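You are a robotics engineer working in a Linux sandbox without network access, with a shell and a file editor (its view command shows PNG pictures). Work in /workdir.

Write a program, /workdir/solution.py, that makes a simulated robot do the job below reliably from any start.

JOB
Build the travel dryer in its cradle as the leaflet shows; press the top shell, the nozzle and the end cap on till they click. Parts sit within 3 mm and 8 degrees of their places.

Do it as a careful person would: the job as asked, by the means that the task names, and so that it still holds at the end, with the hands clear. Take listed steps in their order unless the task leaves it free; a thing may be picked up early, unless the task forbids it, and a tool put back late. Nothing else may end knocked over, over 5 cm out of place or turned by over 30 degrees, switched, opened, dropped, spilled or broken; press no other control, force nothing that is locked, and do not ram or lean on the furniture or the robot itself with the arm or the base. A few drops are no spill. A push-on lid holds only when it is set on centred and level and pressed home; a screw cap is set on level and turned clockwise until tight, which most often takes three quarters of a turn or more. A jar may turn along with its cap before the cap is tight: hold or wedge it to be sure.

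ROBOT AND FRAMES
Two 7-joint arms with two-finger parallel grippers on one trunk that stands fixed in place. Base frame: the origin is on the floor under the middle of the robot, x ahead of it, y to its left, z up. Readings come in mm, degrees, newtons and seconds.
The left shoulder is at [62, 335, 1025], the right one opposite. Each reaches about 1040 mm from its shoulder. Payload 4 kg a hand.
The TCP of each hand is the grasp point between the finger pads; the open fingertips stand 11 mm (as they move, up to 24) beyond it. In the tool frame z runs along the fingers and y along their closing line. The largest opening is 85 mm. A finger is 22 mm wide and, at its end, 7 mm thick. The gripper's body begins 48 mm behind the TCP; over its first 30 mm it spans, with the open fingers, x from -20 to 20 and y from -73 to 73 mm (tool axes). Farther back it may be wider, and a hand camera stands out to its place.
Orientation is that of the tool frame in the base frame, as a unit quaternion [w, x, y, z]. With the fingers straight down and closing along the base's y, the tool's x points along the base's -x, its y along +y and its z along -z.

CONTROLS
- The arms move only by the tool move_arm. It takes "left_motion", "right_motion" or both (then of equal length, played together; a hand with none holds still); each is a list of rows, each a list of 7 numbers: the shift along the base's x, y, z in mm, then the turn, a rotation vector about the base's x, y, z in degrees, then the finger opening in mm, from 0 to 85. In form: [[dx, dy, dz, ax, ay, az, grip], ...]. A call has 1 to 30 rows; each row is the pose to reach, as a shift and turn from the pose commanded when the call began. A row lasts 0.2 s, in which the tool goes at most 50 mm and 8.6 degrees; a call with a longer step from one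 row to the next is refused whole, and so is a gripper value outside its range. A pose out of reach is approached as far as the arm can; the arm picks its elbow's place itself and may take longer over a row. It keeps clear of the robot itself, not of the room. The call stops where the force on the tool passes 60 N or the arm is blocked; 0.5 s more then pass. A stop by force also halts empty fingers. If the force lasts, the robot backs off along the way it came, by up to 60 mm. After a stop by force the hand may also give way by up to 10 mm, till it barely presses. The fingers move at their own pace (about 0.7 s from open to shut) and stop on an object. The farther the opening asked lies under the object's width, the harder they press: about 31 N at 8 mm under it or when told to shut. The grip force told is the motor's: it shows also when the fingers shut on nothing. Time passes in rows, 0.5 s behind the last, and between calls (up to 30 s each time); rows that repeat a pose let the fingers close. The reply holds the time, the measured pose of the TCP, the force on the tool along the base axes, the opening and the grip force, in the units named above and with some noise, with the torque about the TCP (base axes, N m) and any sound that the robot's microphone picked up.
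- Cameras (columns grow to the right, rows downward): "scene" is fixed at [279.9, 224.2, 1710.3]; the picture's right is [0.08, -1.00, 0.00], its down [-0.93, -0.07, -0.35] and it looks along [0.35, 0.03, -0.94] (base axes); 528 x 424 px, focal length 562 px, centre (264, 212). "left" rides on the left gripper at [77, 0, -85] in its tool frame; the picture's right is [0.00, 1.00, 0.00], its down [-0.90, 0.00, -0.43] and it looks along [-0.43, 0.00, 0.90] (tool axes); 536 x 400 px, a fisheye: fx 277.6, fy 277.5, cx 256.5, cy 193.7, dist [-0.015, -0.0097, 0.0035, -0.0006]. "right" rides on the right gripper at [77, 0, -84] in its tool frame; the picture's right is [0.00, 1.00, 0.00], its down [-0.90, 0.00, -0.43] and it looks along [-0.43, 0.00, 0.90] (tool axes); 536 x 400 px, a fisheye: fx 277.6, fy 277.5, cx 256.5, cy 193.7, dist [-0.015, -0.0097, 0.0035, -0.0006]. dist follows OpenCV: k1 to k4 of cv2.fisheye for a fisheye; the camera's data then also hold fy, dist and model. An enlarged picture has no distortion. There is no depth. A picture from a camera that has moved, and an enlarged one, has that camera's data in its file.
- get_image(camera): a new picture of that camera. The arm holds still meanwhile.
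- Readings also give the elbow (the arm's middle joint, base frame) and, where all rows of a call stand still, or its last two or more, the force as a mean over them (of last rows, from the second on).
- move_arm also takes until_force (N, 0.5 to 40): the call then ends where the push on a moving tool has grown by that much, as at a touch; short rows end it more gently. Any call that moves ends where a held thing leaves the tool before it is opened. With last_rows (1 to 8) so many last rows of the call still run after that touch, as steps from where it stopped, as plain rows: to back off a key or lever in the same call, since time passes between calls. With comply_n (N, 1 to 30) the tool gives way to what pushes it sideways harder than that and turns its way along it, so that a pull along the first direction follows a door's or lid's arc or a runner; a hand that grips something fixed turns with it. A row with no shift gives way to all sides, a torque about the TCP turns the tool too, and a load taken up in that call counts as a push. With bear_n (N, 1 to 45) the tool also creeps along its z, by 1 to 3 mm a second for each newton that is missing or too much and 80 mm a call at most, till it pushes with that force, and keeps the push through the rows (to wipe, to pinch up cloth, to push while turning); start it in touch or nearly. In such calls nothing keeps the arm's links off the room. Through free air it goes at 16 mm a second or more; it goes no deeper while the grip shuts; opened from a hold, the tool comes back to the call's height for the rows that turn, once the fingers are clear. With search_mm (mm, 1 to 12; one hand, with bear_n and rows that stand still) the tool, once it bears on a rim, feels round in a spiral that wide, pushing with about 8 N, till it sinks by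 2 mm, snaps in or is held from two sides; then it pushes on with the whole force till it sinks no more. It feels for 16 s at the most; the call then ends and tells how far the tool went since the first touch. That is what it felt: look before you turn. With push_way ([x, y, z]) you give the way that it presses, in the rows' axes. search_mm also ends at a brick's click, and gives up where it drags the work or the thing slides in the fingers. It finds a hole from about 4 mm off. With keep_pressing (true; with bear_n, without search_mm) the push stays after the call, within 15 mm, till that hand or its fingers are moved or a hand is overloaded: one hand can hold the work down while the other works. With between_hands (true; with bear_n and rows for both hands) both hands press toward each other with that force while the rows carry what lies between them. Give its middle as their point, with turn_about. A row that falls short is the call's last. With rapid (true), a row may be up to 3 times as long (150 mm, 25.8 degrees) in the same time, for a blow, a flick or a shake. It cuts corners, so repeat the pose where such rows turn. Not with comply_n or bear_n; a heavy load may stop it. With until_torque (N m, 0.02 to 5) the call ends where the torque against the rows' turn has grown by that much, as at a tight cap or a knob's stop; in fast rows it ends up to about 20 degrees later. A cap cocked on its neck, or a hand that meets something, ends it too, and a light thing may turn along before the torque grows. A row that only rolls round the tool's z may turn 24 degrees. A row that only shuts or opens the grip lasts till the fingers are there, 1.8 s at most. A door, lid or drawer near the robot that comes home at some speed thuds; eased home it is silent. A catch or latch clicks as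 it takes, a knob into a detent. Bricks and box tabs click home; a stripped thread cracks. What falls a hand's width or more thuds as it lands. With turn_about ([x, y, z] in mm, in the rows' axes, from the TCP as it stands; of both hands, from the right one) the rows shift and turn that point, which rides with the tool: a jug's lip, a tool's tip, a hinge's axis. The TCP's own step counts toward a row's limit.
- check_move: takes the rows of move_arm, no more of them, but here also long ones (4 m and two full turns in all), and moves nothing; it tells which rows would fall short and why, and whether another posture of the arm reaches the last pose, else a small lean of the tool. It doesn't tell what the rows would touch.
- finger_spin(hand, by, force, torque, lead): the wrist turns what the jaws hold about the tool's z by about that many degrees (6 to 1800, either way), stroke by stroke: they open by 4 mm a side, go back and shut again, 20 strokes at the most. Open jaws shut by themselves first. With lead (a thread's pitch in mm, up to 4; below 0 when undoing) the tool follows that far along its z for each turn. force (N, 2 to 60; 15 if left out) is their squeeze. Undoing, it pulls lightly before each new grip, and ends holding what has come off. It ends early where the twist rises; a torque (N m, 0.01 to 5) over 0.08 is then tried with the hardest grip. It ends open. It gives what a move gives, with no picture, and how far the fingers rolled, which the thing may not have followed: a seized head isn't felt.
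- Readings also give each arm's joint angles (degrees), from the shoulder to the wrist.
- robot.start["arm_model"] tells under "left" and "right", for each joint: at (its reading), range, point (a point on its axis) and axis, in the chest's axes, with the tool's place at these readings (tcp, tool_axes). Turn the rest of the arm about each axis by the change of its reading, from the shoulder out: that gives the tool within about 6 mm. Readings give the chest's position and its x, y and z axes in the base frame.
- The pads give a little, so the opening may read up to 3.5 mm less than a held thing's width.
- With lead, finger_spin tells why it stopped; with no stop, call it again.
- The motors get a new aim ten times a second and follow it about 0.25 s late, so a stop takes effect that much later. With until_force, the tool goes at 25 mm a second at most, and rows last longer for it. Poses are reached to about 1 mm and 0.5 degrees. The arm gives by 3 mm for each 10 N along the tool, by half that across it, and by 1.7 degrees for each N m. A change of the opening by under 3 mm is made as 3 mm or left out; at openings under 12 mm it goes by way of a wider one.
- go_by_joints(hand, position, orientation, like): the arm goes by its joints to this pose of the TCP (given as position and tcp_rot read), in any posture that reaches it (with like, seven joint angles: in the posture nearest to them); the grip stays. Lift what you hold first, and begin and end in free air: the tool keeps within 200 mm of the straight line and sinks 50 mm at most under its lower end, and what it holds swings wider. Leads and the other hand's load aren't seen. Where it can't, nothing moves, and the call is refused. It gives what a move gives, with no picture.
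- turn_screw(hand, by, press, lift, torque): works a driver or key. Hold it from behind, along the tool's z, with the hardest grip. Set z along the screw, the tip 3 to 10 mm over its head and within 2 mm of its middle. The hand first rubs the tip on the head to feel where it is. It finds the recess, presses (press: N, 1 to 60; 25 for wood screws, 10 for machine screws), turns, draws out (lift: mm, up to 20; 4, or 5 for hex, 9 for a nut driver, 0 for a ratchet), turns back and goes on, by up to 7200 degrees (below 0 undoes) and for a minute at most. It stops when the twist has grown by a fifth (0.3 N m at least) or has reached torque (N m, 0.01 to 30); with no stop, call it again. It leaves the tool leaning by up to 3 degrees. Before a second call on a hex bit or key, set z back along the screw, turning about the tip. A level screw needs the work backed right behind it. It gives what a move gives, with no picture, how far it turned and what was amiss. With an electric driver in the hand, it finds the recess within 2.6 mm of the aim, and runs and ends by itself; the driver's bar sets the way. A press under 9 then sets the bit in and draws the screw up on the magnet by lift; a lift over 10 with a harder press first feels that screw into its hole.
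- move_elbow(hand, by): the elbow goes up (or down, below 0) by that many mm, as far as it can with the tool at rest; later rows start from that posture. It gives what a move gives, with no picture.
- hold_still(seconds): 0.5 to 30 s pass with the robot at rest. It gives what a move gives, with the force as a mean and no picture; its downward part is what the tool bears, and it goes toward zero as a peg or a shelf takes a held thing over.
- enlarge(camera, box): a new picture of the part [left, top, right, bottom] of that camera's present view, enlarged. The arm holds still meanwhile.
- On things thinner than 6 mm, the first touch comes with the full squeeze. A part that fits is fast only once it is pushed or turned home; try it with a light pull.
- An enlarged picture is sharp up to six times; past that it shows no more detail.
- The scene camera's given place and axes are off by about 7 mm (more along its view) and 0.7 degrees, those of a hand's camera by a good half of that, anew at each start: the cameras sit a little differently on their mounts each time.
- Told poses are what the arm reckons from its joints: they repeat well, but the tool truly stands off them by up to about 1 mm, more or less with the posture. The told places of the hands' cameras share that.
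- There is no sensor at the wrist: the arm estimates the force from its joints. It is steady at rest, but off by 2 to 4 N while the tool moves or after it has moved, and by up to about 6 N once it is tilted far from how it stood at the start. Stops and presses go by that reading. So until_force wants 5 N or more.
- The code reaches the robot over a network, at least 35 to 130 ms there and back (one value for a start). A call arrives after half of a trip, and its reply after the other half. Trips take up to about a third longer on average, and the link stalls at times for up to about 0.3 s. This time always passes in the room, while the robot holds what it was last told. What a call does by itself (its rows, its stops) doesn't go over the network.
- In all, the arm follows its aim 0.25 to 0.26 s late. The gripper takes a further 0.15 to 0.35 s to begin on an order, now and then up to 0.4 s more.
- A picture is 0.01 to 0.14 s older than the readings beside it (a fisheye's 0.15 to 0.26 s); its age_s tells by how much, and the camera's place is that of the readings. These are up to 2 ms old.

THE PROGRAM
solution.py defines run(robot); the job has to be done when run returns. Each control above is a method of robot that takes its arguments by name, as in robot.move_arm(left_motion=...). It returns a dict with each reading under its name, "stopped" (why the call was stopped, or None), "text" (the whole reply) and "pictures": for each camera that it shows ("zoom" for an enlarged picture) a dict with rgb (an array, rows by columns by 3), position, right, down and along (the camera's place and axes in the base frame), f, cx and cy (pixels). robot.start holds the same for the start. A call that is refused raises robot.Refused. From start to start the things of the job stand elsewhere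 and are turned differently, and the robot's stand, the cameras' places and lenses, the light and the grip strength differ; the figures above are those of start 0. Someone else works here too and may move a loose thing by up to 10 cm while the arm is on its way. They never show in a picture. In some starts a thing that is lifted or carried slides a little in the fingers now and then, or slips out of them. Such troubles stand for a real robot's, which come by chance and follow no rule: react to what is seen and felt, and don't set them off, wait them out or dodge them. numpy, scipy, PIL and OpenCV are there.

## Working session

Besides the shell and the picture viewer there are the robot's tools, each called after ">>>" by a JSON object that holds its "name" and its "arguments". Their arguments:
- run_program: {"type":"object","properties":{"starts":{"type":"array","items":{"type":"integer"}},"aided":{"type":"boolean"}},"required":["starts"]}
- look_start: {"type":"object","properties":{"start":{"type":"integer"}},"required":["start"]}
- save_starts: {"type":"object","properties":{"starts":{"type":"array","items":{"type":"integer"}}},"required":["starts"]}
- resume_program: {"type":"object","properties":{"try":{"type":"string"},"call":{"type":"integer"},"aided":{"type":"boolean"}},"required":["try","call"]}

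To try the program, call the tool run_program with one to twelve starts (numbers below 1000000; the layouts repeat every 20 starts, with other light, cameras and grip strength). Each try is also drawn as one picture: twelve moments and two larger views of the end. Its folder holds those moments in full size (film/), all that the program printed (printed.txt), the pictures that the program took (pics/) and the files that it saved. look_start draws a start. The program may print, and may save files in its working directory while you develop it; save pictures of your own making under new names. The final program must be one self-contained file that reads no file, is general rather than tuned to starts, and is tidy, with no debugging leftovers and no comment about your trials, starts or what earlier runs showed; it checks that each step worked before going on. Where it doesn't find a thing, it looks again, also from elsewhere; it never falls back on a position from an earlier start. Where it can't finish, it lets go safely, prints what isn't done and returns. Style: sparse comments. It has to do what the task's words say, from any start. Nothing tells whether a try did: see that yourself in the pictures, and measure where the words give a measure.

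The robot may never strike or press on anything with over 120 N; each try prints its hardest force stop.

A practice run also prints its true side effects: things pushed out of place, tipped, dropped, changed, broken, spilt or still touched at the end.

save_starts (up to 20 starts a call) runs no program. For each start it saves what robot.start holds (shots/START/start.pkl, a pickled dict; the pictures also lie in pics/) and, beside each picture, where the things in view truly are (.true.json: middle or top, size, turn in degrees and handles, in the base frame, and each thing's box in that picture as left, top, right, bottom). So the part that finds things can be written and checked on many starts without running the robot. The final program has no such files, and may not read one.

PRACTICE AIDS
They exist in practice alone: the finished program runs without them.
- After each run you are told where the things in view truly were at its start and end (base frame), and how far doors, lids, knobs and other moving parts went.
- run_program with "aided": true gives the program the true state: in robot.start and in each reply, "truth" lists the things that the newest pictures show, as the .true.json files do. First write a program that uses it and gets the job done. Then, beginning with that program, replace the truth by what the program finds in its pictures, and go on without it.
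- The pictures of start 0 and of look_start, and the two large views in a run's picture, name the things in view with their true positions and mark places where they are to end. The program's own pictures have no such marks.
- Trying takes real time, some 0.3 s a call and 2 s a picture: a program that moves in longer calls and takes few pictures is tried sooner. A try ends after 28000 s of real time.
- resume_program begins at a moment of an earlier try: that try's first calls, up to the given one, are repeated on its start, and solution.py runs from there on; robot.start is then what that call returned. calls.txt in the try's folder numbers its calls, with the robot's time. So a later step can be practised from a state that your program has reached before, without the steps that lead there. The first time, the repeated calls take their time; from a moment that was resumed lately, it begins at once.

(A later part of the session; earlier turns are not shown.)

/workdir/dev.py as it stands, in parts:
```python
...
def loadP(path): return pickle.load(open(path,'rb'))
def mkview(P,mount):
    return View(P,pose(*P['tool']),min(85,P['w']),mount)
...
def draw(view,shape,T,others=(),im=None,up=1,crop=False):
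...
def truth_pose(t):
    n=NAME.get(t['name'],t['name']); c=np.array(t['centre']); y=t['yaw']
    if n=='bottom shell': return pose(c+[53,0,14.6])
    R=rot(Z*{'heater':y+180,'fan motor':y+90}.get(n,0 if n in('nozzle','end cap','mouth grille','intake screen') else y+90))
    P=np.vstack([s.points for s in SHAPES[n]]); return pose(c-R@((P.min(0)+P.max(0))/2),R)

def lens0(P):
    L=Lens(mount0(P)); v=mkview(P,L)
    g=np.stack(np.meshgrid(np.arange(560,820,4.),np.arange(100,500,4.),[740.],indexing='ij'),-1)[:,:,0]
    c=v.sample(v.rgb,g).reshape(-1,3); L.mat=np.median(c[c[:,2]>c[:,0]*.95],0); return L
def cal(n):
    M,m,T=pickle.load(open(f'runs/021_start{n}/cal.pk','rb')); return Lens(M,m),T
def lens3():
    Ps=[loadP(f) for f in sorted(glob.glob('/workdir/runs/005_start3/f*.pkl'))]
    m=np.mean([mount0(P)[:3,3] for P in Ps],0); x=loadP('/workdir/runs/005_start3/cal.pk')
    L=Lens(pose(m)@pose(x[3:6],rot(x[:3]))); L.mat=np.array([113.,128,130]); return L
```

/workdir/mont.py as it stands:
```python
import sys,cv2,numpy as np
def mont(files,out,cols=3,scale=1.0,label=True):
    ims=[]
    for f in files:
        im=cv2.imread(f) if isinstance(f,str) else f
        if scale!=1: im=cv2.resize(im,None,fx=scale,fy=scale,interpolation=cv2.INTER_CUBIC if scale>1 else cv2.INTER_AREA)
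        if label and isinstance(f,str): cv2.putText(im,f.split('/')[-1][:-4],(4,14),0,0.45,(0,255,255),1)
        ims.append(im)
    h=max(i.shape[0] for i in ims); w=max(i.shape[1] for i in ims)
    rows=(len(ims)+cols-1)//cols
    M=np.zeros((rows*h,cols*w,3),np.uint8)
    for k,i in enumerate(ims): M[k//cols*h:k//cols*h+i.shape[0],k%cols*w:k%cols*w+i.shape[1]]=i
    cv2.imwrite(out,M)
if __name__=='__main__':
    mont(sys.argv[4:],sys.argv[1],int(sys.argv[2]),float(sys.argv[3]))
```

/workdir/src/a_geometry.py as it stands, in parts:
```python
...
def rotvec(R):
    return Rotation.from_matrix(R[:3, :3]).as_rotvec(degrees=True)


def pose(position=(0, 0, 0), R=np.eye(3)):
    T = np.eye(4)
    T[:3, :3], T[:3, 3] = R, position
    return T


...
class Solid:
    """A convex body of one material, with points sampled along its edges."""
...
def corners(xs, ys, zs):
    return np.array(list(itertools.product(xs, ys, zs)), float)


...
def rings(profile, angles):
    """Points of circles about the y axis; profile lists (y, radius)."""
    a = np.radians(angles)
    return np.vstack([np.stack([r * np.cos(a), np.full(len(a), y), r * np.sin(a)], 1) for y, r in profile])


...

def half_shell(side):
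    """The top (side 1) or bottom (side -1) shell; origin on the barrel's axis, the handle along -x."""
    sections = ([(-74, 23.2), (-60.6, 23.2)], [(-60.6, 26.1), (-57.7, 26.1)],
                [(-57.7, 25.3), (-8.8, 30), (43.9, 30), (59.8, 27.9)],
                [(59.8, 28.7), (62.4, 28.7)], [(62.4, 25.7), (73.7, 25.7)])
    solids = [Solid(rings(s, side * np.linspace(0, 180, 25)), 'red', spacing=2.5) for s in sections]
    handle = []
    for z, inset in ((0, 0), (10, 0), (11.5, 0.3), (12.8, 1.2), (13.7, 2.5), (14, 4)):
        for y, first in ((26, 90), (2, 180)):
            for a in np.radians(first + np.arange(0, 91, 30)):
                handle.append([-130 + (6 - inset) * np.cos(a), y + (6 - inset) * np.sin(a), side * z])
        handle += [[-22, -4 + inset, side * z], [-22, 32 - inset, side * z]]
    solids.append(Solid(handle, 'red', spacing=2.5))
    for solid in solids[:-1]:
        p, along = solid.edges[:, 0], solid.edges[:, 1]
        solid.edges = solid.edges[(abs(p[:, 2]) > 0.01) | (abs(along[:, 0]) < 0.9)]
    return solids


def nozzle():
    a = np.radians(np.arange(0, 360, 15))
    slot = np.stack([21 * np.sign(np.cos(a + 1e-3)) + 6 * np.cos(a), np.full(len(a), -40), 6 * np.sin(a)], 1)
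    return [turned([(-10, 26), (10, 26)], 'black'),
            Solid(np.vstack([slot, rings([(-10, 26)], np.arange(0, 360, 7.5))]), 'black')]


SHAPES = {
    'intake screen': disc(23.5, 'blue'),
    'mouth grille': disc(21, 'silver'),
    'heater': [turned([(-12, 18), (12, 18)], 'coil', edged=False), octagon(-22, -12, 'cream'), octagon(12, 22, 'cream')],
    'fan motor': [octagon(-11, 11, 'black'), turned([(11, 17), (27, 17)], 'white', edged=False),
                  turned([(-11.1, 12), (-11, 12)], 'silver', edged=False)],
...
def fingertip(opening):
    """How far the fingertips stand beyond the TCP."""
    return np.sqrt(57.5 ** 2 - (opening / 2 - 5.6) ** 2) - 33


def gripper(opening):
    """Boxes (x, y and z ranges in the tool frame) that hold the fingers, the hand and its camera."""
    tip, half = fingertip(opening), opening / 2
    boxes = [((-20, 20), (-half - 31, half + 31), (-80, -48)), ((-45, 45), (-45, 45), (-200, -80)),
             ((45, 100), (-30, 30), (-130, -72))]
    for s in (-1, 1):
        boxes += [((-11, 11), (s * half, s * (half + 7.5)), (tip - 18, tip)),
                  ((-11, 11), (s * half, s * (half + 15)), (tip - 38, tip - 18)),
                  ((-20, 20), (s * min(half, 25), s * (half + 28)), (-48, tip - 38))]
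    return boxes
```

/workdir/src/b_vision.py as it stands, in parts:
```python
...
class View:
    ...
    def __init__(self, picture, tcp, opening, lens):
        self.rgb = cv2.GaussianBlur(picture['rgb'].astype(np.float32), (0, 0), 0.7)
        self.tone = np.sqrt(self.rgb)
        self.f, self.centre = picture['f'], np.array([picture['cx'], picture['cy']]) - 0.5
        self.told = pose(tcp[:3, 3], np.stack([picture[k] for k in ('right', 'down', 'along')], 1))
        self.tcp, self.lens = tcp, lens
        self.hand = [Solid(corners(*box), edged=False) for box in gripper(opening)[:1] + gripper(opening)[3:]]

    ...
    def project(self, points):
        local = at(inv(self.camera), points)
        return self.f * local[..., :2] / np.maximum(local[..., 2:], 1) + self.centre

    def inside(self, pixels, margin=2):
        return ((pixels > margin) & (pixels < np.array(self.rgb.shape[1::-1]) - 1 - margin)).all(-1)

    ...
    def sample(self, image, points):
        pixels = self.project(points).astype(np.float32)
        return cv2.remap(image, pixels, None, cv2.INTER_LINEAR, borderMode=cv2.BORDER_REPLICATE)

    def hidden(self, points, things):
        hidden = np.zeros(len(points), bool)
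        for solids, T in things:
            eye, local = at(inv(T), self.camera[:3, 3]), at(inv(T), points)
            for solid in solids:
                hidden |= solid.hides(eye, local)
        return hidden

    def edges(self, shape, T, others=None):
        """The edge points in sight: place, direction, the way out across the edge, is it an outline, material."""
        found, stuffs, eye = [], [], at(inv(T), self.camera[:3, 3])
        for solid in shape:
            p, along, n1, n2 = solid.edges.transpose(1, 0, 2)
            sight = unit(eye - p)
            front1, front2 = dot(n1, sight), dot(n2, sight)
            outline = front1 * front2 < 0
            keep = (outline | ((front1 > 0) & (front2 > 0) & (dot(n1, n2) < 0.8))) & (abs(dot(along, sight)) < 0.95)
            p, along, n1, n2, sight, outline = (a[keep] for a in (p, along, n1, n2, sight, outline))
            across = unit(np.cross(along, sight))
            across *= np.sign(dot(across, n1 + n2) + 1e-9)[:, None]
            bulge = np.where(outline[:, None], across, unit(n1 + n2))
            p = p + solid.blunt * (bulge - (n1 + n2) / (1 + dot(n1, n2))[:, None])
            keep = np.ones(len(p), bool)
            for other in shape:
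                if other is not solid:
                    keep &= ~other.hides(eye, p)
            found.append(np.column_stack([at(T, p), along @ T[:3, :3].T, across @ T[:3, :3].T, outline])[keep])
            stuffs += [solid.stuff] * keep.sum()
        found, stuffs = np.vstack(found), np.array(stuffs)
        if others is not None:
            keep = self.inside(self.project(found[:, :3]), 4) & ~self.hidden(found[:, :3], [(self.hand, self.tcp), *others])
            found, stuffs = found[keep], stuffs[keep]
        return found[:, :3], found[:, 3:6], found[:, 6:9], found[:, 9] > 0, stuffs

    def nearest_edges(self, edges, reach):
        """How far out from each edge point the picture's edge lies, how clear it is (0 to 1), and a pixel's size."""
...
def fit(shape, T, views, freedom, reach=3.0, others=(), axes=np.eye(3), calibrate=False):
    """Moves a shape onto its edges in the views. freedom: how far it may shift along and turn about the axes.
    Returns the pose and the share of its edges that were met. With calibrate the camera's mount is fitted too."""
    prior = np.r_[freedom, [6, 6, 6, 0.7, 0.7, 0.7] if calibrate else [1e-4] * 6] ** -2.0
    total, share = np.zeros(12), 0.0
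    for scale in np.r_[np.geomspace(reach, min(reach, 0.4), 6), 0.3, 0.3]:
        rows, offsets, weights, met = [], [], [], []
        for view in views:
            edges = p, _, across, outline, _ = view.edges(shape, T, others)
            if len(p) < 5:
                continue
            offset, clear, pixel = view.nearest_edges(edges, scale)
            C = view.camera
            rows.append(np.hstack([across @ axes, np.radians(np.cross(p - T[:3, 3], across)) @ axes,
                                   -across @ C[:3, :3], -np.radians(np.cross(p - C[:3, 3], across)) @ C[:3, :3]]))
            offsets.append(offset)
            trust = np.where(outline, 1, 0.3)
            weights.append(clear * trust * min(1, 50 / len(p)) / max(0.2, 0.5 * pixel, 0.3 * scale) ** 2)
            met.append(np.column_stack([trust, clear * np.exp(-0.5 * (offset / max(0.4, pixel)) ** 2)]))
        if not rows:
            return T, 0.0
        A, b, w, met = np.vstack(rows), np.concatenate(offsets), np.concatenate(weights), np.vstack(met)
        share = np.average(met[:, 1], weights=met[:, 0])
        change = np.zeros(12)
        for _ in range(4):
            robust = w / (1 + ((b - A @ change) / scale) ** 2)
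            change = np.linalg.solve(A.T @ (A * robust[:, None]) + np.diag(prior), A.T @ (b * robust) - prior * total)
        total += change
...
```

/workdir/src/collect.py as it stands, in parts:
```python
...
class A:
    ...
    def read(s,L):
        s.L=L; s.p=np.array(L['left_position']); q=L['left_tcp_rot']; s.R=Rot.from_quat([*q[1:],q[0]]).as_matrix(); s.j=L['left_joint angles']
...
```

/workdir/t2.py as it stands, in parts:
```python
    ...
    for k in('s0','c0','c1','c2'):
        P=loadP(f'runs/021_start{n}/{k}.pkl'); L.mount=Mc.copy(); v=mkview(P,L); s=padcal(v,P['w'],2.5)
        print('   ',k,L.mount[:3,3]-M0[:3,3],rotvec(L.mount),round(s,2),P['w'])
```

```bash
cd /workdir && python - <<'E'
s=open('src/a_geometry.py').read()
s=s.replace('''def gripper(opening):''','''def pad_faces(opening):
    """The grey sides of the finger pads that face the hand camera, in the tool frame."""
    zs = fingertip(opening) - np.array([2.6, 36.6])
    return [Solid(corners((10.9, 11), s * (opening / 2 + np.array([1.42, 6.47])), zs), 'silver') for s in (-1, 1)]


def gripper(opening):''')
open('src/a_geometry.py','w').write(s)
s=open('src/b_vision.py').read()
s=s.replace('''        self.tcp, self.lens = tcp, lens
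''','''        self.tcp, self.opening, self.lens = tcp, opening, lens
''')
s=s.replace('''    def edges(self, shape, T, others=None):''','''    def edges(self, shape, T, others=None):''')
s=s.replace('''        if others is not None:
            keep = self.inside(self.project(found[:, :3]), 4) & ~self.hidden(found[:, :3], [(self.hand, self.tcp), *others])
''','''        if others is not None:
            keep = self.inside(self.project(found[:, :3]), 4)
            if T is not self.tcp:
                keep &= ~self.hidden(found[:, :3], [(self.hand, self.tcp), *others])
''')
old=s[s.index("        for view in views:\n            edges = p"):s.index("        if not rows:")]
new='''        for view, pads in itertools.product(views, range(1 + calibrate)):
            edges = view.edges(pad_faces(view.opening), view.tcp, ()) if pads else view.edges(shape, T, others)
            p, _, across, outline, _ = edges
            if len(p) < 5:
                continue
            offset, clear, pixel = view.nearest_edges(edges, scale)
            C = view.camera
            moves = np.hstack([across @ axes, np.radians(np.cross(p - T[:3, 3], across)) @ axes]) * (not pads)
            rows.append(np.hstack([moves, -across @ C[:3, :3], -np.radians(np.cross(p - C[:3, 3], across)) @ C[:3, :3]]))
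            offsets.append(offset)
            trust = np.where(outline, 1, 0.3)
            weights.append(clear * trust * min(1, 50 / len(p)) / max(0.2, 0.5 * pixel, 0.3 * scale) ** 2)
            met.append(np.column_stack([trust, clear * np.exp(-0.5 * (offset / max(0.4, pixel)) ** 2)]))
'''
s=s.replace(old,new)
open('src/b_vision.py','w').write(s)
E
cat > t1.py <<'E'
from dev import *
import time
ims=[]
def resid(v,sh,T,up=3,mag=15,others=()):
    im=draw(v,sh,T,up=up,others=others); e=v.edges(sh,T,others); o,c,_=v.nearest_edges(e,1.0)
    a=(v.project(e[0])+.5)*up-.5; b=(v.project(e[0]+mag*o[:,None]*e[2])+.5)*up-.5
    for p,q,k in zip(a,b,c):
        if k>.5: cv2.line(im,tuple(p.astype(int)),tuple(q.astype(int)),(0,255,255),1,cv2.LINE_AA)
    lo=np.maximum(a.min(0)-40,0).astype(int); hi=(a.max(0)+40).astype(int); return im[lo[1]:hi[1],lo[0]:hi[0]]
if __name__=='__main__':
  for n in (0,1,5,8,11,14,18,19):
    Ps=[loadP(f'runs/021_start{n}/{k}.pkl') for k in('s0','c0','c1','c2')]
    L=lens0(Ps[0]); M0=L.mount.copy(); V=[mkview(P,L) for P in Ps]
    T0=truth_pose([t for t in Ps[0]['truth'] if t['name']=='bottom shell'][0]); sh=SHAPES['bottom shell']; t=time.time()
    T,s=fit(sh,T0,V,[20,20,.3,.1,.1,10],6,calibrate=True); T,s=fit(sh,T,V,[20,20,.3,.1,.1,10],1.5,calibrate=True); M=L.mount
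    print(n,T[:3,3]-T0[:3,3],rotvec(T),round(s,2),M[:3,3]-M0[:3,3],rotvec(M),round(time.time()-t,1),*[ (fit(sh,T,[v],[3,3,3,.05,.05,1],1)[0]-T)[:3,3] for v in V[1:]])
    pickle.dump((M,L.mat,T),open(f'runs/021_start{n}/cal.pk','wb'))
    if n in(5,): ims+=[resid(v,sh,T,2.5) for v in V]
  mont(ims,'v/a.png',2)
E
python t1.py
```

```text
0 [ 0.74  0.74 -0.76] [ 0.08  0.05 -0.03] 0.82 [ 0.23  4.3  -4.02] [-0.08 -0.29  0.39] 1.6 [ 0.37  0.88 -1.6 ] [0.04 0.07 0.36] [ 0.3  -0.7  -0.92]
1 [ 0.33 -0.26 -1.16] [-0.04 -0.05 -0.16] 0.83 [-0.82  2.73 -0.95] [ 0.24  0.04 -0.  ] 1.6 [ 0.44  0.94 -0.88] [-0.01 -0.16 -0.13] [ 0.17 -0.4  -1.  ]
5 [ 0.3  -0.05 -1.01] [ 0.02 -0.08 -0.06] 0.83 [ 1.08 -0.   -1.25] [ 0.34 -0.32 -0.04] 1.6 [ 0.19  0.09 -0.76] [-0.05  0.   -0.03] [ 0.28 -0.28 -0.53]
8 [ 0.22 -0.28 -1.33] [ 0.01  0.03 -0.1 ] 0.82 [-0.92 -0.02 -3.22] [-0.01  0.25  0.1 ] 1.6 [ 0.13  0.59 -0.34] [ 0.03 -0.17 -0.14] [-0.16 -0.2  -0.15]
11 [-0.27  1.13 -1.06] [-0.02 -0.06  0.09] 0.84 [3.16 4.41 1.33] [ 0.05 -0.07  0.23] 1.6 [ 0.53  0.88 -1.51] [-0.03 -0.02  0.07] [ 0.24 -0.45 -0.77]
14 [ 0.51 -0.81 -1.26] [0.06 0.24 0.14] 0.78 [ -0.66   2.72 -10.57] [-0.03  0.2   0.04] 1.5 [ 0.16  1.15 -0.61] [ 0.22 -0.17  0.72] [-0.02 -0.2  -0.69]
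18 [ 0.73 -0.02 -0.92] [ 0.02 -0.09 -0.02] 0.76 [-1.1   0.92 -3.95] [ 0.35  0.1  -0.09] 1.5 [ 0.59  0.85 -0.93] [ 0.01 -0.43  0.38] [ 0.25 -0.2  -1.59]
19 [-0.34  0.03 -0.82] [-0.01  0.13 -0.16] 0.76 [ 2.18 -1.08  7.15] [ 0.65  0.1  -0.11] 1.6 [ 0.52  0.72 -1.86] [0.   0.11 0.16] [ 0.31 -0.37 -0.64]
```

View /workdir/v/a.png

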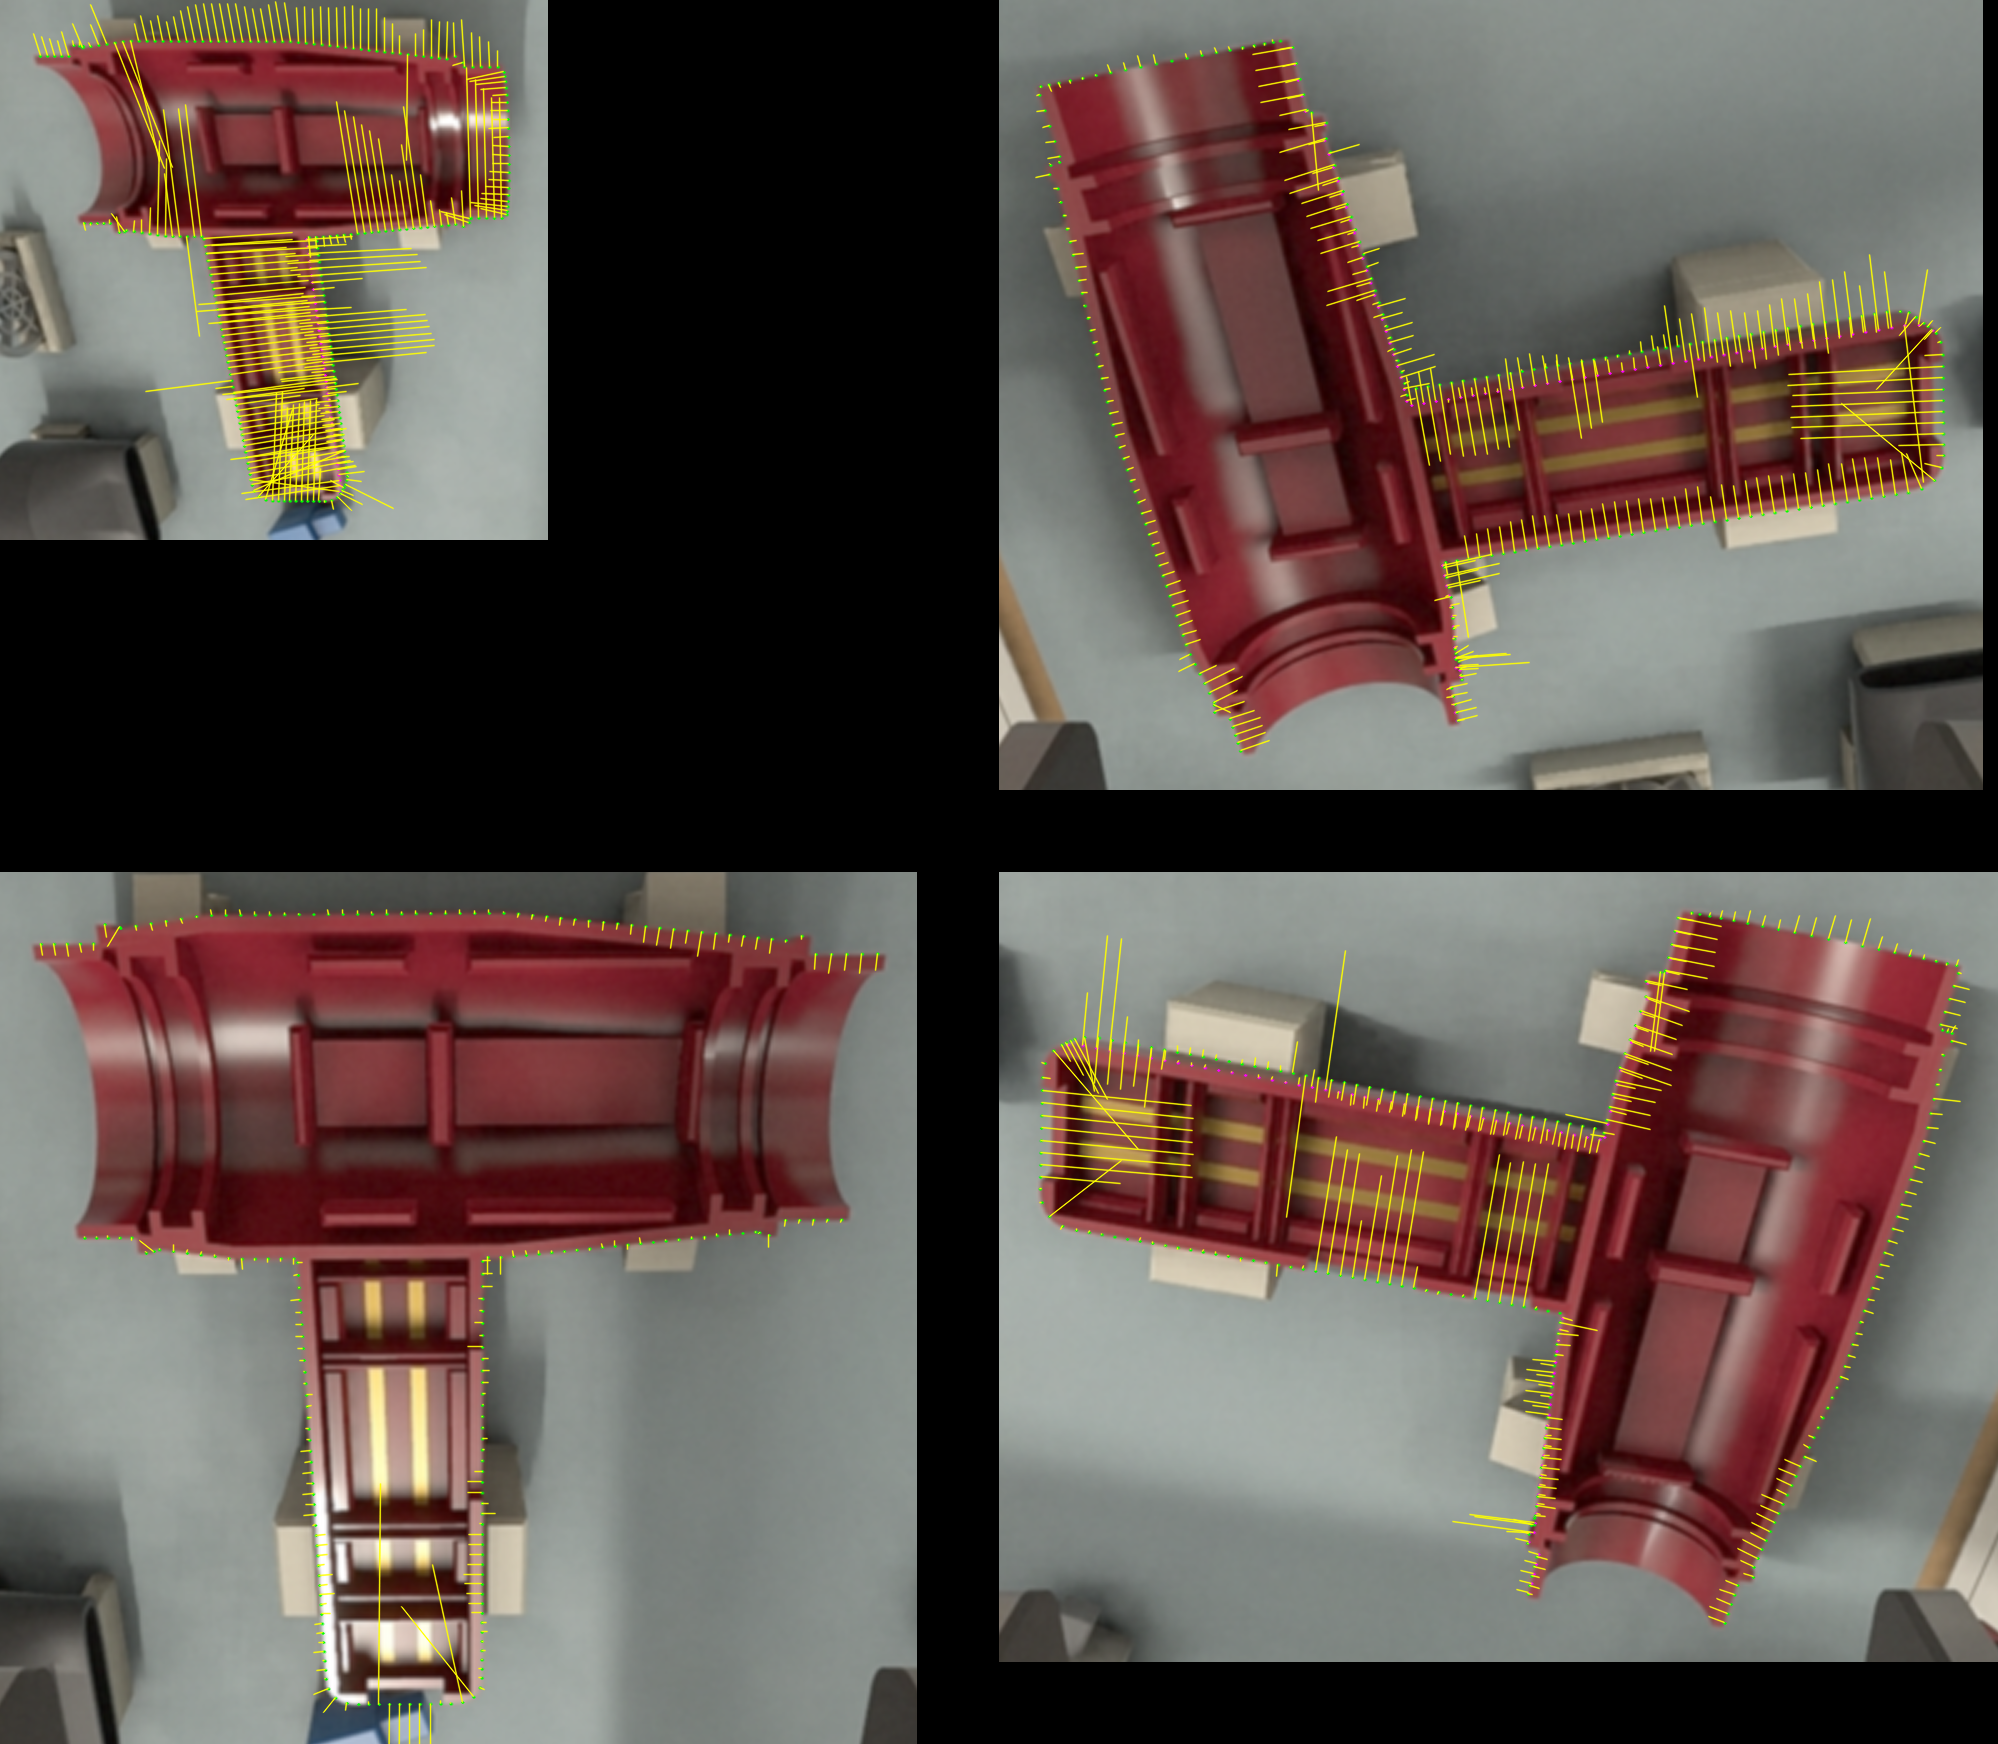

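```bash
cd /workdir && cat > t2.py <<'E'
from t1 import *
L=lens3(); sh=SHAPES['bottom shell']; ims=[]
for f in sorted(glob.glob('runs/005_start3/z*_shell.pkl')):
    P=loadP(f); v=mkview(P,L)
    T,s=fit(sh,pose([743,293,786]),[v],[3,3,3,.05,.05,1],2); T,s=fit(sh,T,[v],[3,3,3,.05,.05,1],.8)
    print(f[-13:],P['tool'][0],rotvec(P['tool'][1]@np.diag([1,-1,-1])),T[:3,3],rotvec(T),round(s,2))
    if f[-12:-10] in('03','04','07','09'): ims.append(resid(v,sh,T,2.2))
mont(ims,'v/a.png',2)
E
python t2.py
```

```text
z00_shell.pkl [ 689.7  293.9 1001. ] [ -0.18   0.   179.89] [744.06 292.55 785.34] [-0.   -0.   -0.04] 0.78
z01_shell.pkl [620.4 200.7 949.9] [ -0.18   0.   179.89] [745.35 292.6  783.97] [-0.   -0.01 -0.18] 0.76
z02_shell.pkl [620.6 380.6 950.2] [ -0.18  -0.18 179.89] [745.09 292.57 784.09] [0.02 0.01 0.03] 0.76
z03_shell.pkl [739.9 293.4 860.5] [ -0.18   0.   179.89] [744.28 292.52 784.81] [-0.    0.01 -0.05] 0.75
z04_shell.pkl [660.  293.5 850.2] [ -0.18   0.   179.89] [744.97 292.74 784.23] [ 0.01  0.03 -0.07] 0.59
z05_shell.pkl [780.1 292.3 860.1] [-23.75  -0.18 178.31] [744.84 292.55 784.39] [-0.    0.01 -0.04] 0.82
z06_shell.pkl [690.3 293.  900.4] [  0.     0.15 135.08] [744.46 292.14 784.48] [-0.   -0.01 -0.08] 0.65
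z07_shell.pkl [690.3 269.9 859.8] [ 0.    0.   89.84] [744.22 292.05 784.71] [ 0.    0.01 -0.13] 0.74
z08_shell.pkl [690.7 292.6 900.2] [ 0.12 -0.24 45.28] [743.84 292.53 785.13] [ 0.    0.02 -0.08] 0.74
z09_shell.pkl [659.8 292.6 860. ] [0.23 0.   0.11] [743.66 292.87 785.25] [ 0.01  0.03 -0.01] 0.89
z10_shell.pkl [690.  292.8 900.4] [  0.12  -0.12 -44.92] [744.   293.32 784.98] [ 0.   -0.   -0.03] 0.87
z11_shell.pkl [689.9 310.  860.6] [  0.13  -0.   -90.  ] [744.47 293.53 784.78] [ 0.  -0.   0.1] 0.8
```

View /workdir/v/a.png

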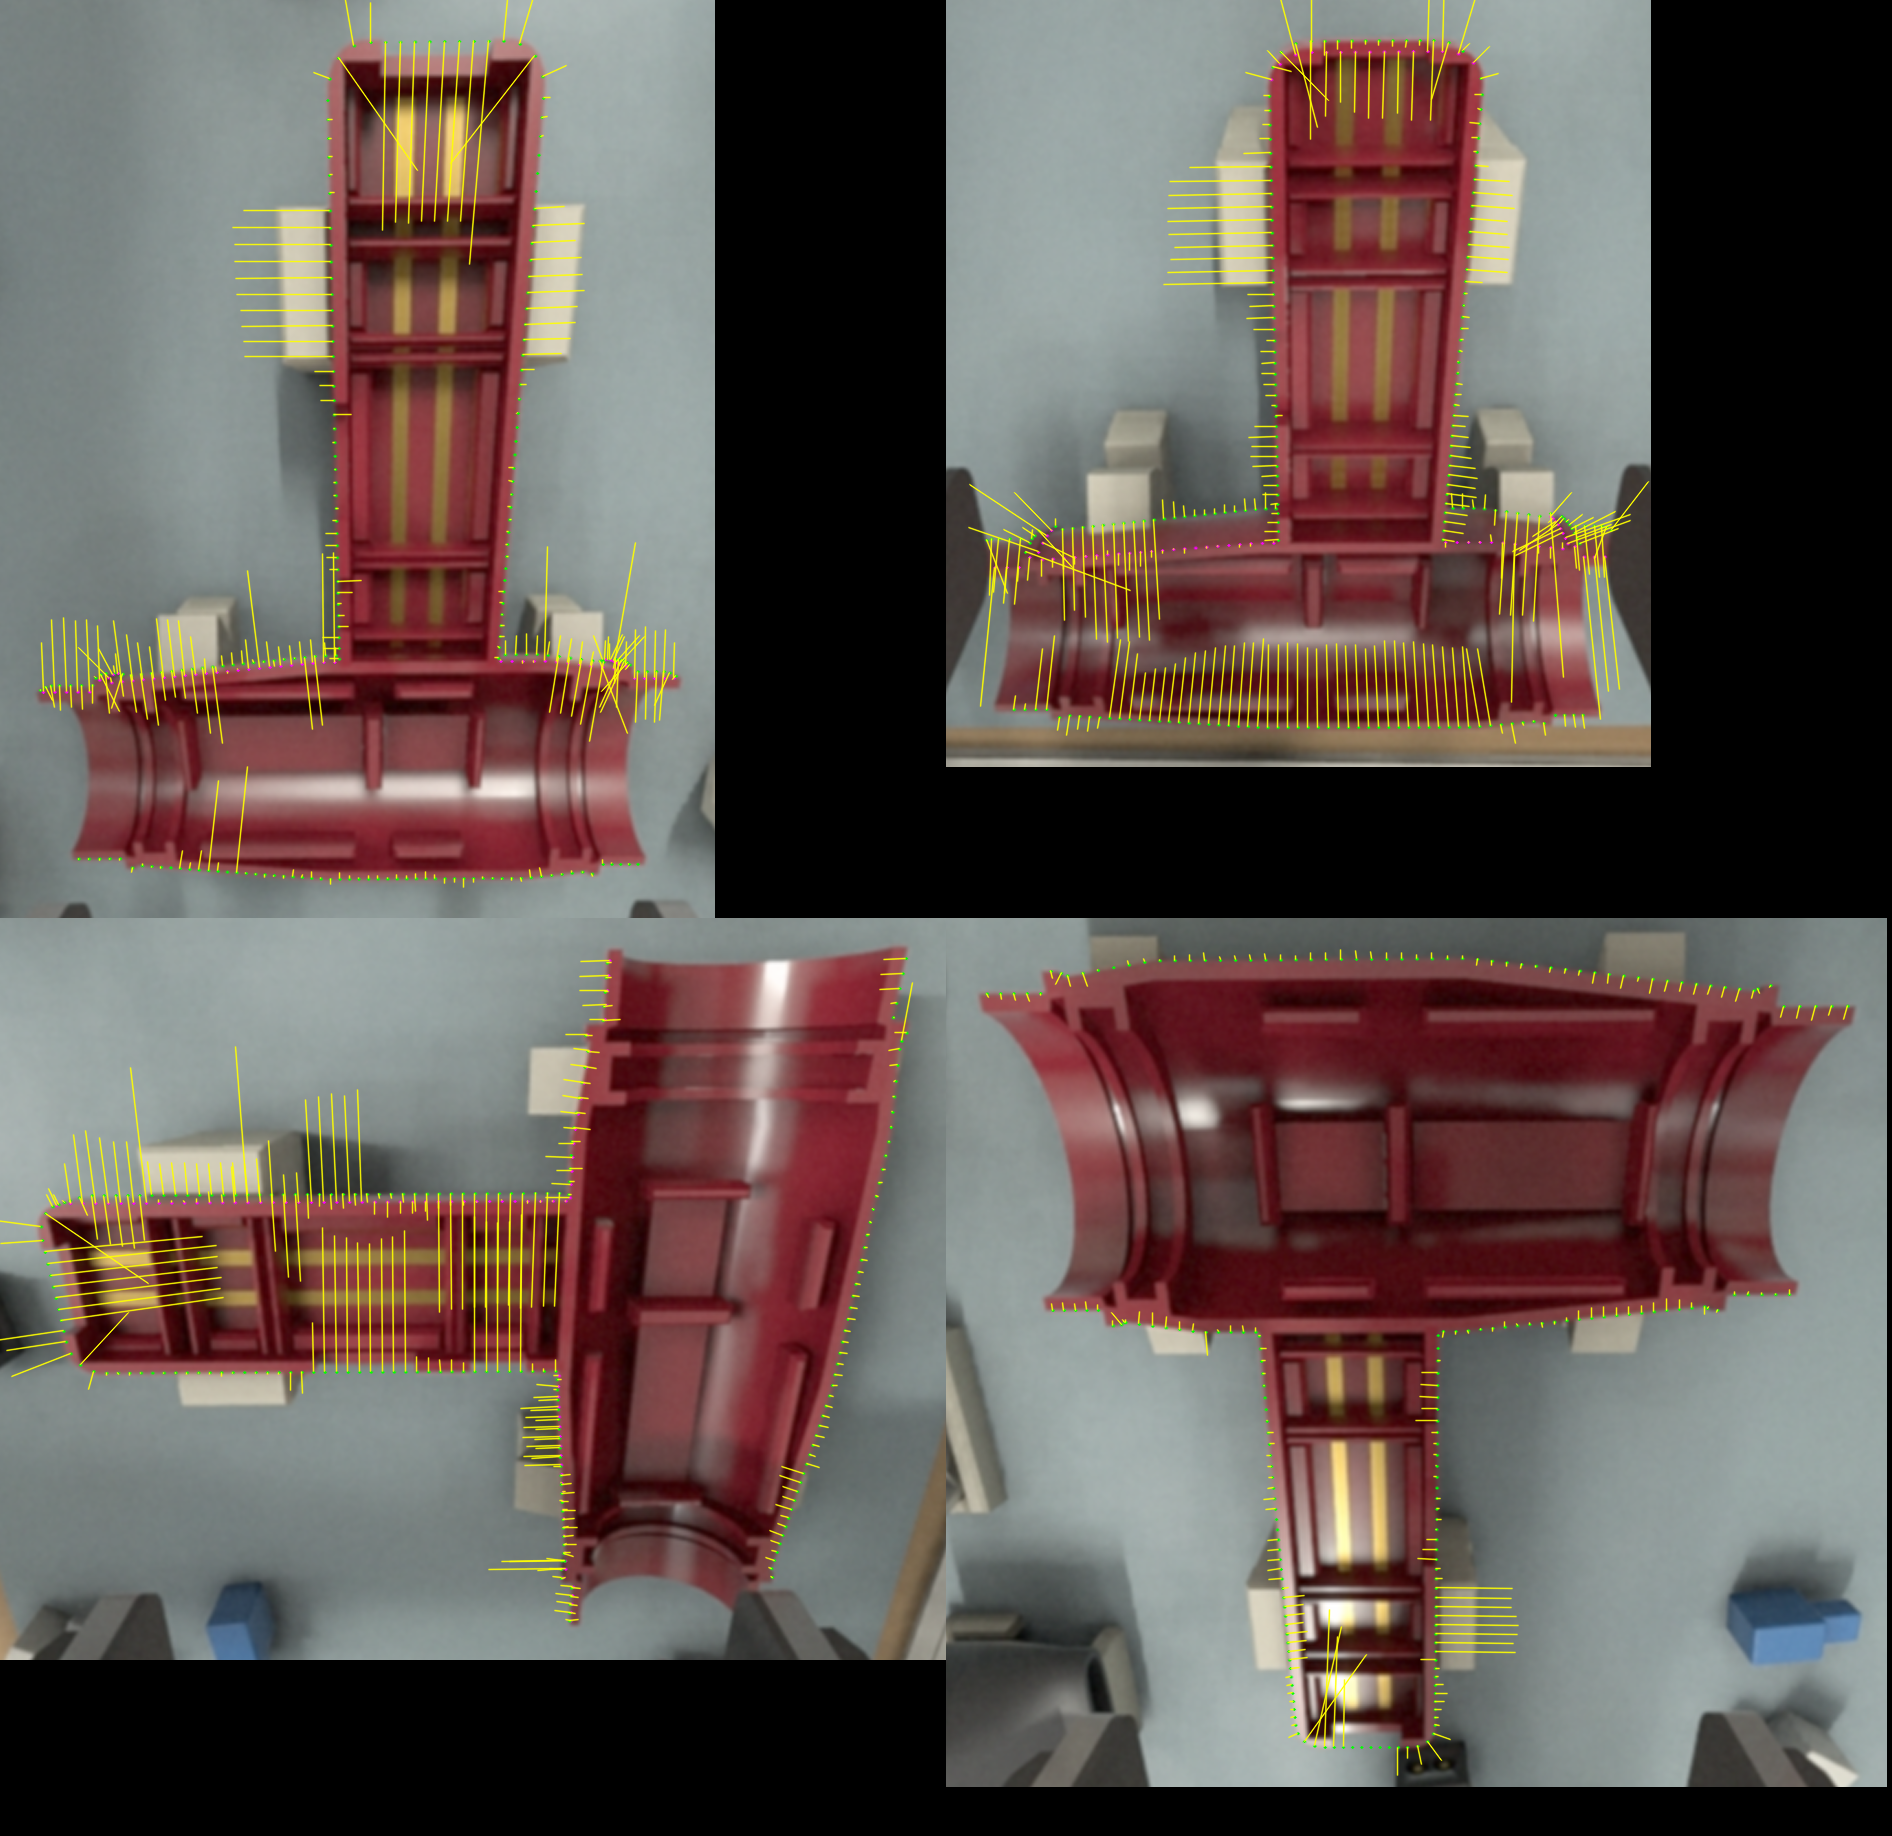

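```bash
cd /workdir && cat > t2.py <<'E'
from t1 import *
L=lens3(); ims=[]
for k in ('z09_shell','z00_shell','z11_shell','z07_shell'):
    P=loadP(f'runs/005_start3/{k}.pkl'); v=mkview(P,L); s=6
    xs=np.arange(36,-142,-1/s); ys=np.arange(80,-80,-1/s)
    g=np.stack(np.meshgrid(xs+743.9,ys+292.7,[785.7],indexing='ij'),-1)[:,:,0]
    im=(255*(v.sample(v.rgb,g)[...,::-1]/255)**.6).astype(np.uint8).copy()
    for x in range(-140,40,10):
        r=int((36-x)*s); cv2.line(im,(0,r),(12,r),(0,255,255)); cv2.putText(im,str(x),(14,r+4),0,.4,(0,255,255))
        for y in range(-70,80,10): cv2.circle(im,(int((80-y)*s),r),1,(0,255,255),-1)
    for y in range(-70,80,10): cv2.putText(im,str(y),(int((80-y)*s)-8,12),0,.4,(0,255,255))
    ims.append(im)
mont(ims[:2],'v/a.png',2); mont(ims[2:],'v/b.png',2)
E
python t2.py
```

```text
(no output)
```

View /workdir/v/b.png

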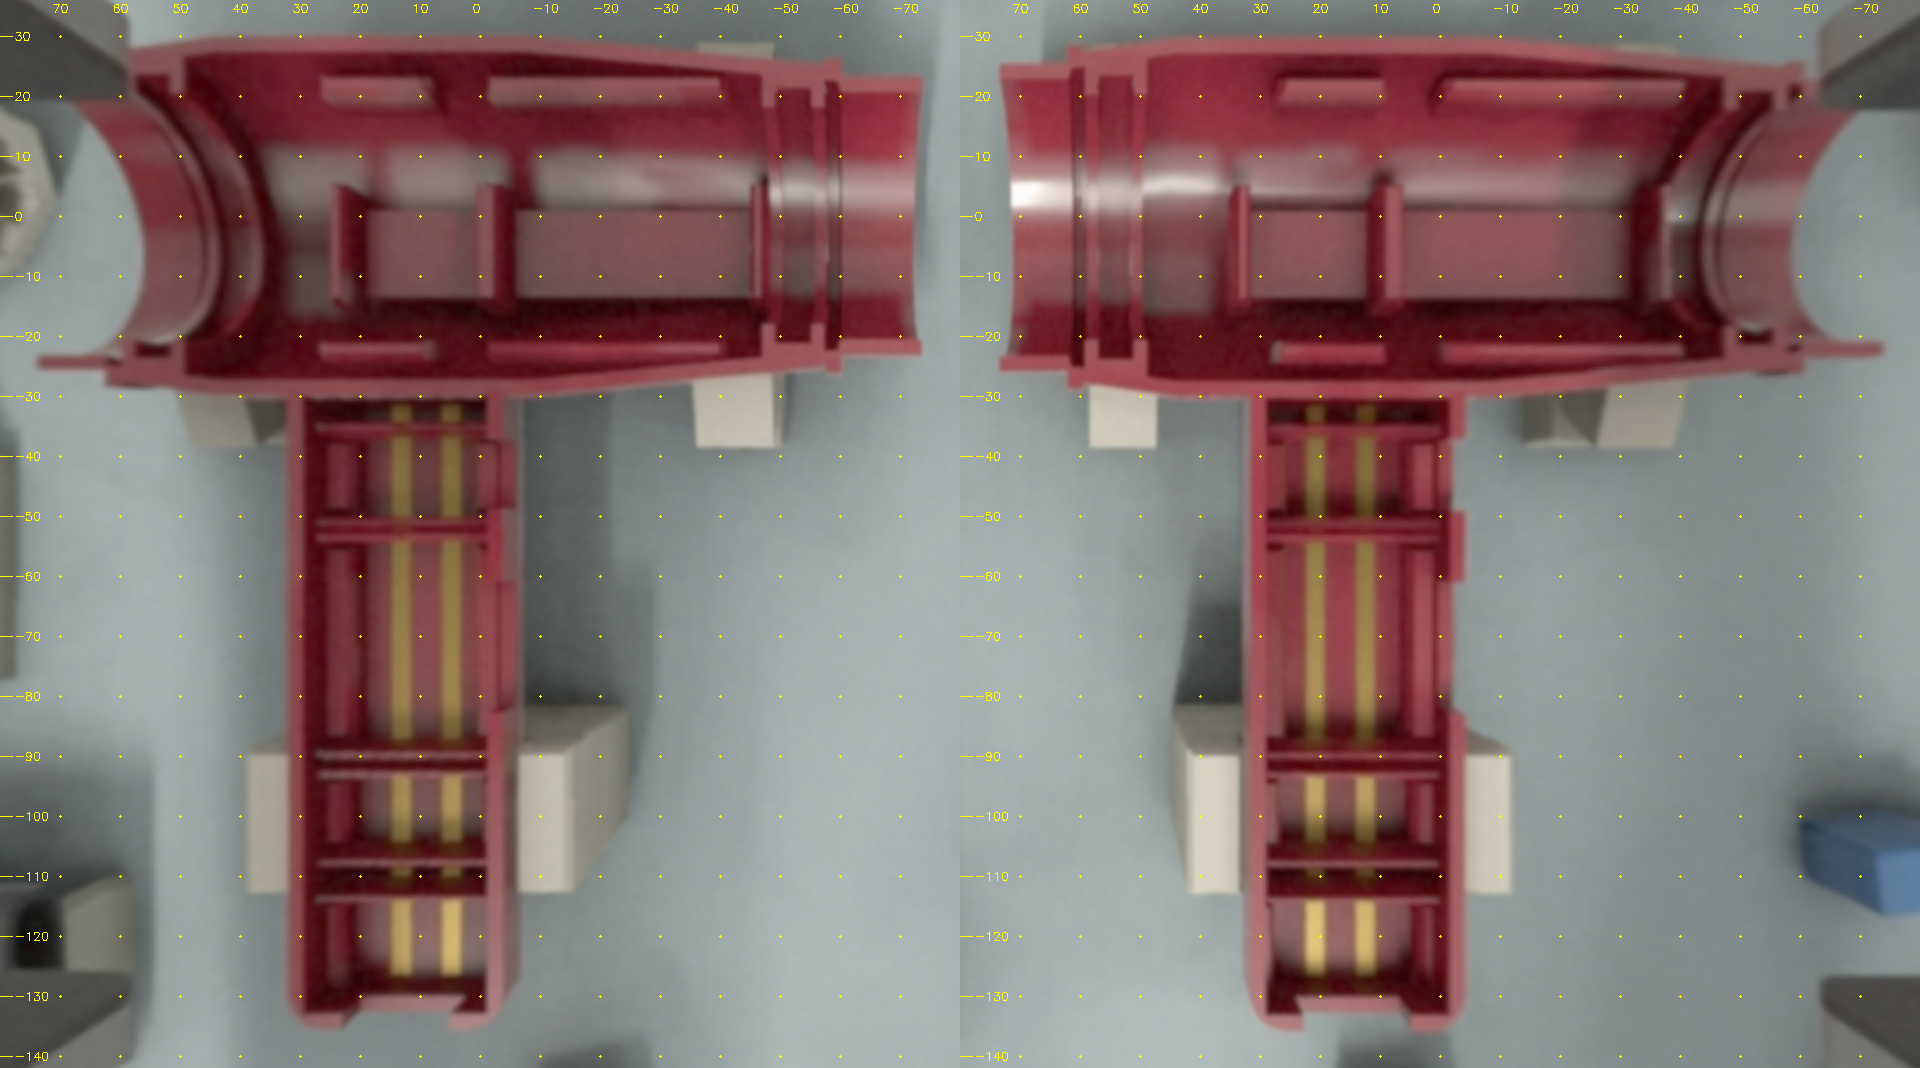

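```bash
cd /workdir && python - <<'E'
s=open('src/a_geometry.py').read()
old=s[s.index("def half_shell"):s.index("def nozzle")]
new='''def half_shell(side):
    """The top (side 1) or bottom (side -1) shell; origin on the barrel's axis, the handle along -x."""
    sections = ([(-73.7, 23.0), (-60.4, 23.0)], [(-60.4, 26.0), (-57.7, 26.0)],
                [(-57.7, 25.2), (-8.8, 29.9), (43.9, 29.9), (59.8, 27.8)],
                [(59.8, 28.5), (62.3, 28.5)], [(62.3, 25.5), (73.7, 25.5)])
    barrel = [Solid(rings(s, side * np.linspace(0, 180, 25)), 'red', spacing=2.5) for s in sections]
    for solid in barrel:
        p, along = solid.edges[:, 0], solid.edges[:, 1]
        solid.edges = solid.edges[(abs(p[:, 2]) > 0.01) | (abs(along[:, 0]) < 0.9)]
    points = []
    for z, inset in ((0, 0), (11, 0), (12.2, 0.25), (13.1, 0.9), (13.75, 1.8), (14, 3)):
        for y, first in ((26, 90), (2, 180)):
            for a in np.radians(first + np.arange(0, 91, 30)):
                points.append([-129.7 + (6 - inset) * np.cos(a), y + (6 - inset) * np.sin(a), side * z])
        points += [[-22, -4 + inset, side * z], [-22, 32 - inset, side * z]]
    handle = Solid(points, 'red', spacing=2.5)
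    x, y, z = handle.edges[:, 0].T
    notched = (abs(z) < 5) & ((abs(y - 14) < 10) | (y < 0) & ((abs(x + 72) < 12) | (abs(x + 43) < 7)))
    handle.edges = handle.edges[~notched & ((abs(x + 101) > 13) | (side > 0))]
    return barrel + [handle]


'''
open('src/a_geometry.py','w').write(s.replace(old,new))
E
cat > t2.py <<'E'
from t1 import *
L=lens3(); sh=SHAPES['bottom shell']; ims=[]
for f in sorted(glob.glob('runs/005_start3/z*_shell.pkl')):
    P=loadP(f); v=mkview(P,L)
    T,s=fit(sh,pose([743,293,786]),[v],[3,3,3,.05,.05,1],2); T,s=fit(sh,T,[v],[3,3,3,.05,.05,1],.8)
    print(f[-13:],P['tool'][0],T[:3,3],rotvec(T),round(s,2))
    if f[-12:-10] in('03','04','07','11'): ims.append(resid(v,sh,T,2.2))
mont(ims,'v/b.png',2)
E
python t2.py; python t1.py
```

```text
z00_shell.pkl [ 689.7  293.9 1001. ] [743.71 292.49 786.15] [-0.   -0.01 -0.05] 0.83
z01_shell.pkl [620.4 200.7 949.9] [744.85 292.34 784.59] [-0.02 -0.01 -0.22] 0.73
z02_shell.pkl [620.6 380.6 950.2] [744.89 292.45 784.39] [ 0.03  0.   -0.02] 0.76
z03_shell.pkl [739.9 293.4 860.5] [744.   292.43 785.32] [-0.    0.01 -0.05] 0.81
z04_shell.pkl [660.  293.5 850.2] [746.07 293.84 782.27] [-0.01  0.03  0.41] 0.64
z05_shell.pkl [780.1 292.3 860.1] [744.62 292.45 784.86] [-0.    0.01 -0.04] 0.78
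z06_shell.pkl [690.3 293.  900.4] [743.83 292.26 785.51] [-0.01 -0.02 -0.08] 0.69
z07_shell.pkl [690.3 269.9 859.8] [744.02 291.97 785.24] [-0.   -0.   -0.16] 0.81
z08_shell.pkl [690.7 292.6 900.2] [743.84 292.59 785.71] [ 0.    0.01 -0.08] 0.82
z09_shell.pkl [659.8 292.6 860. ] [743.64 292.79 785.76] [ 0.01  0.02 -0.02] 0.97
z10_shell.pkl [690.  292.8 900.4] [743.99 293.09 785.64] [ 0.   -0.02 -0.02] 0.86
z11_shell.pkl [689.9 310.  860.6] [744.31 293.45 785.2 ] [-0.   -0.02  0.13] 0.82
0 [ 0.6   0.7  -0.19] [ 0.1   0.1  -0.04] 0.85 [ 0.24  4.15 -3.97] [-0.16 -0.29  0.39] 1.5 [ 0.16  0.48 -0.89] [0.05 0.05 0.46] [ 0.13 -0.73 -0.32]
1 [ 0.21 -0.41 -0.56] [-0.02  0.03 -0.13] 0.87 [-0.92  2.59 -0.89] [ 0.17  0.08 -0.02] 1.5 [ 0.28  0.98 -0.58] [ 0.   -0.13 -0.08] [ 0.09 -0.29 -0.63]
5 [ 0.2  -0.12 -0.44] [ 0.01 -0.01 -0.07] 0.86 [ 1.06 -0.12 -1.21] [ 0.28 -0.32 -0.05] 1.4 [ 0.16 -0.01 -0.65] [-0.02  0.01  0.04] [ 0.14 -0.2  -0.27]
8 [ 0.09 -0.42 -0.78] [ 0.02  0.07 -0.08] 0.85 [-0.97 -0.16 -3.18] [-0.1   0.27  0.09] 1.5 [ 0.05  0.63 -0.1 ] [ 0.04 -0.15  0.  ] [-0.2  -0.17  0.07]
11 [-0.37  1.06 -0.53] [-0.03  0.    0.07] 0.88 [3.19 4.29 1.37] [-0.02 -0.08  0.25] 1.4 [ 0.36  0.7  -1.09] [-0.   -0.02  0.15] [ 0.12 -0.47 -0.38]
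14 [ 0.37 -0.91 -0.82] [0.04 0.21 0.16] 0.81 [ -0.75   2.57 -10.53] [-0.11  0.24  0.02] 1.5 [ 0.    1.15 -0.19] [ 0.26 -0.18  1.03] [-0.05 -0.2  -0.19]
18 [ 0.61 -0.19 -0.37] [ 0.04  0.01 -0.01] 0.8 [-1.18  0.81 -3.91] [ 0.29  0.14 -0.08] 1.5 [ 0.38  0.82 -0.66] [ 0.04 -0.4   0.4 ] [ 0.07  0.04 -0.84]
19 [-0.46 -0.   -0.29] [-0.01  0.2  -0.19] 0.79 [ 2.21 -1.21  7.21] [ 0.58  0.08 -0.1 ] 1.4 [ 0.33  0.34 -1.33] [0.02 0.12 0.21] [ 0.11 -0.41 -0.19]
```

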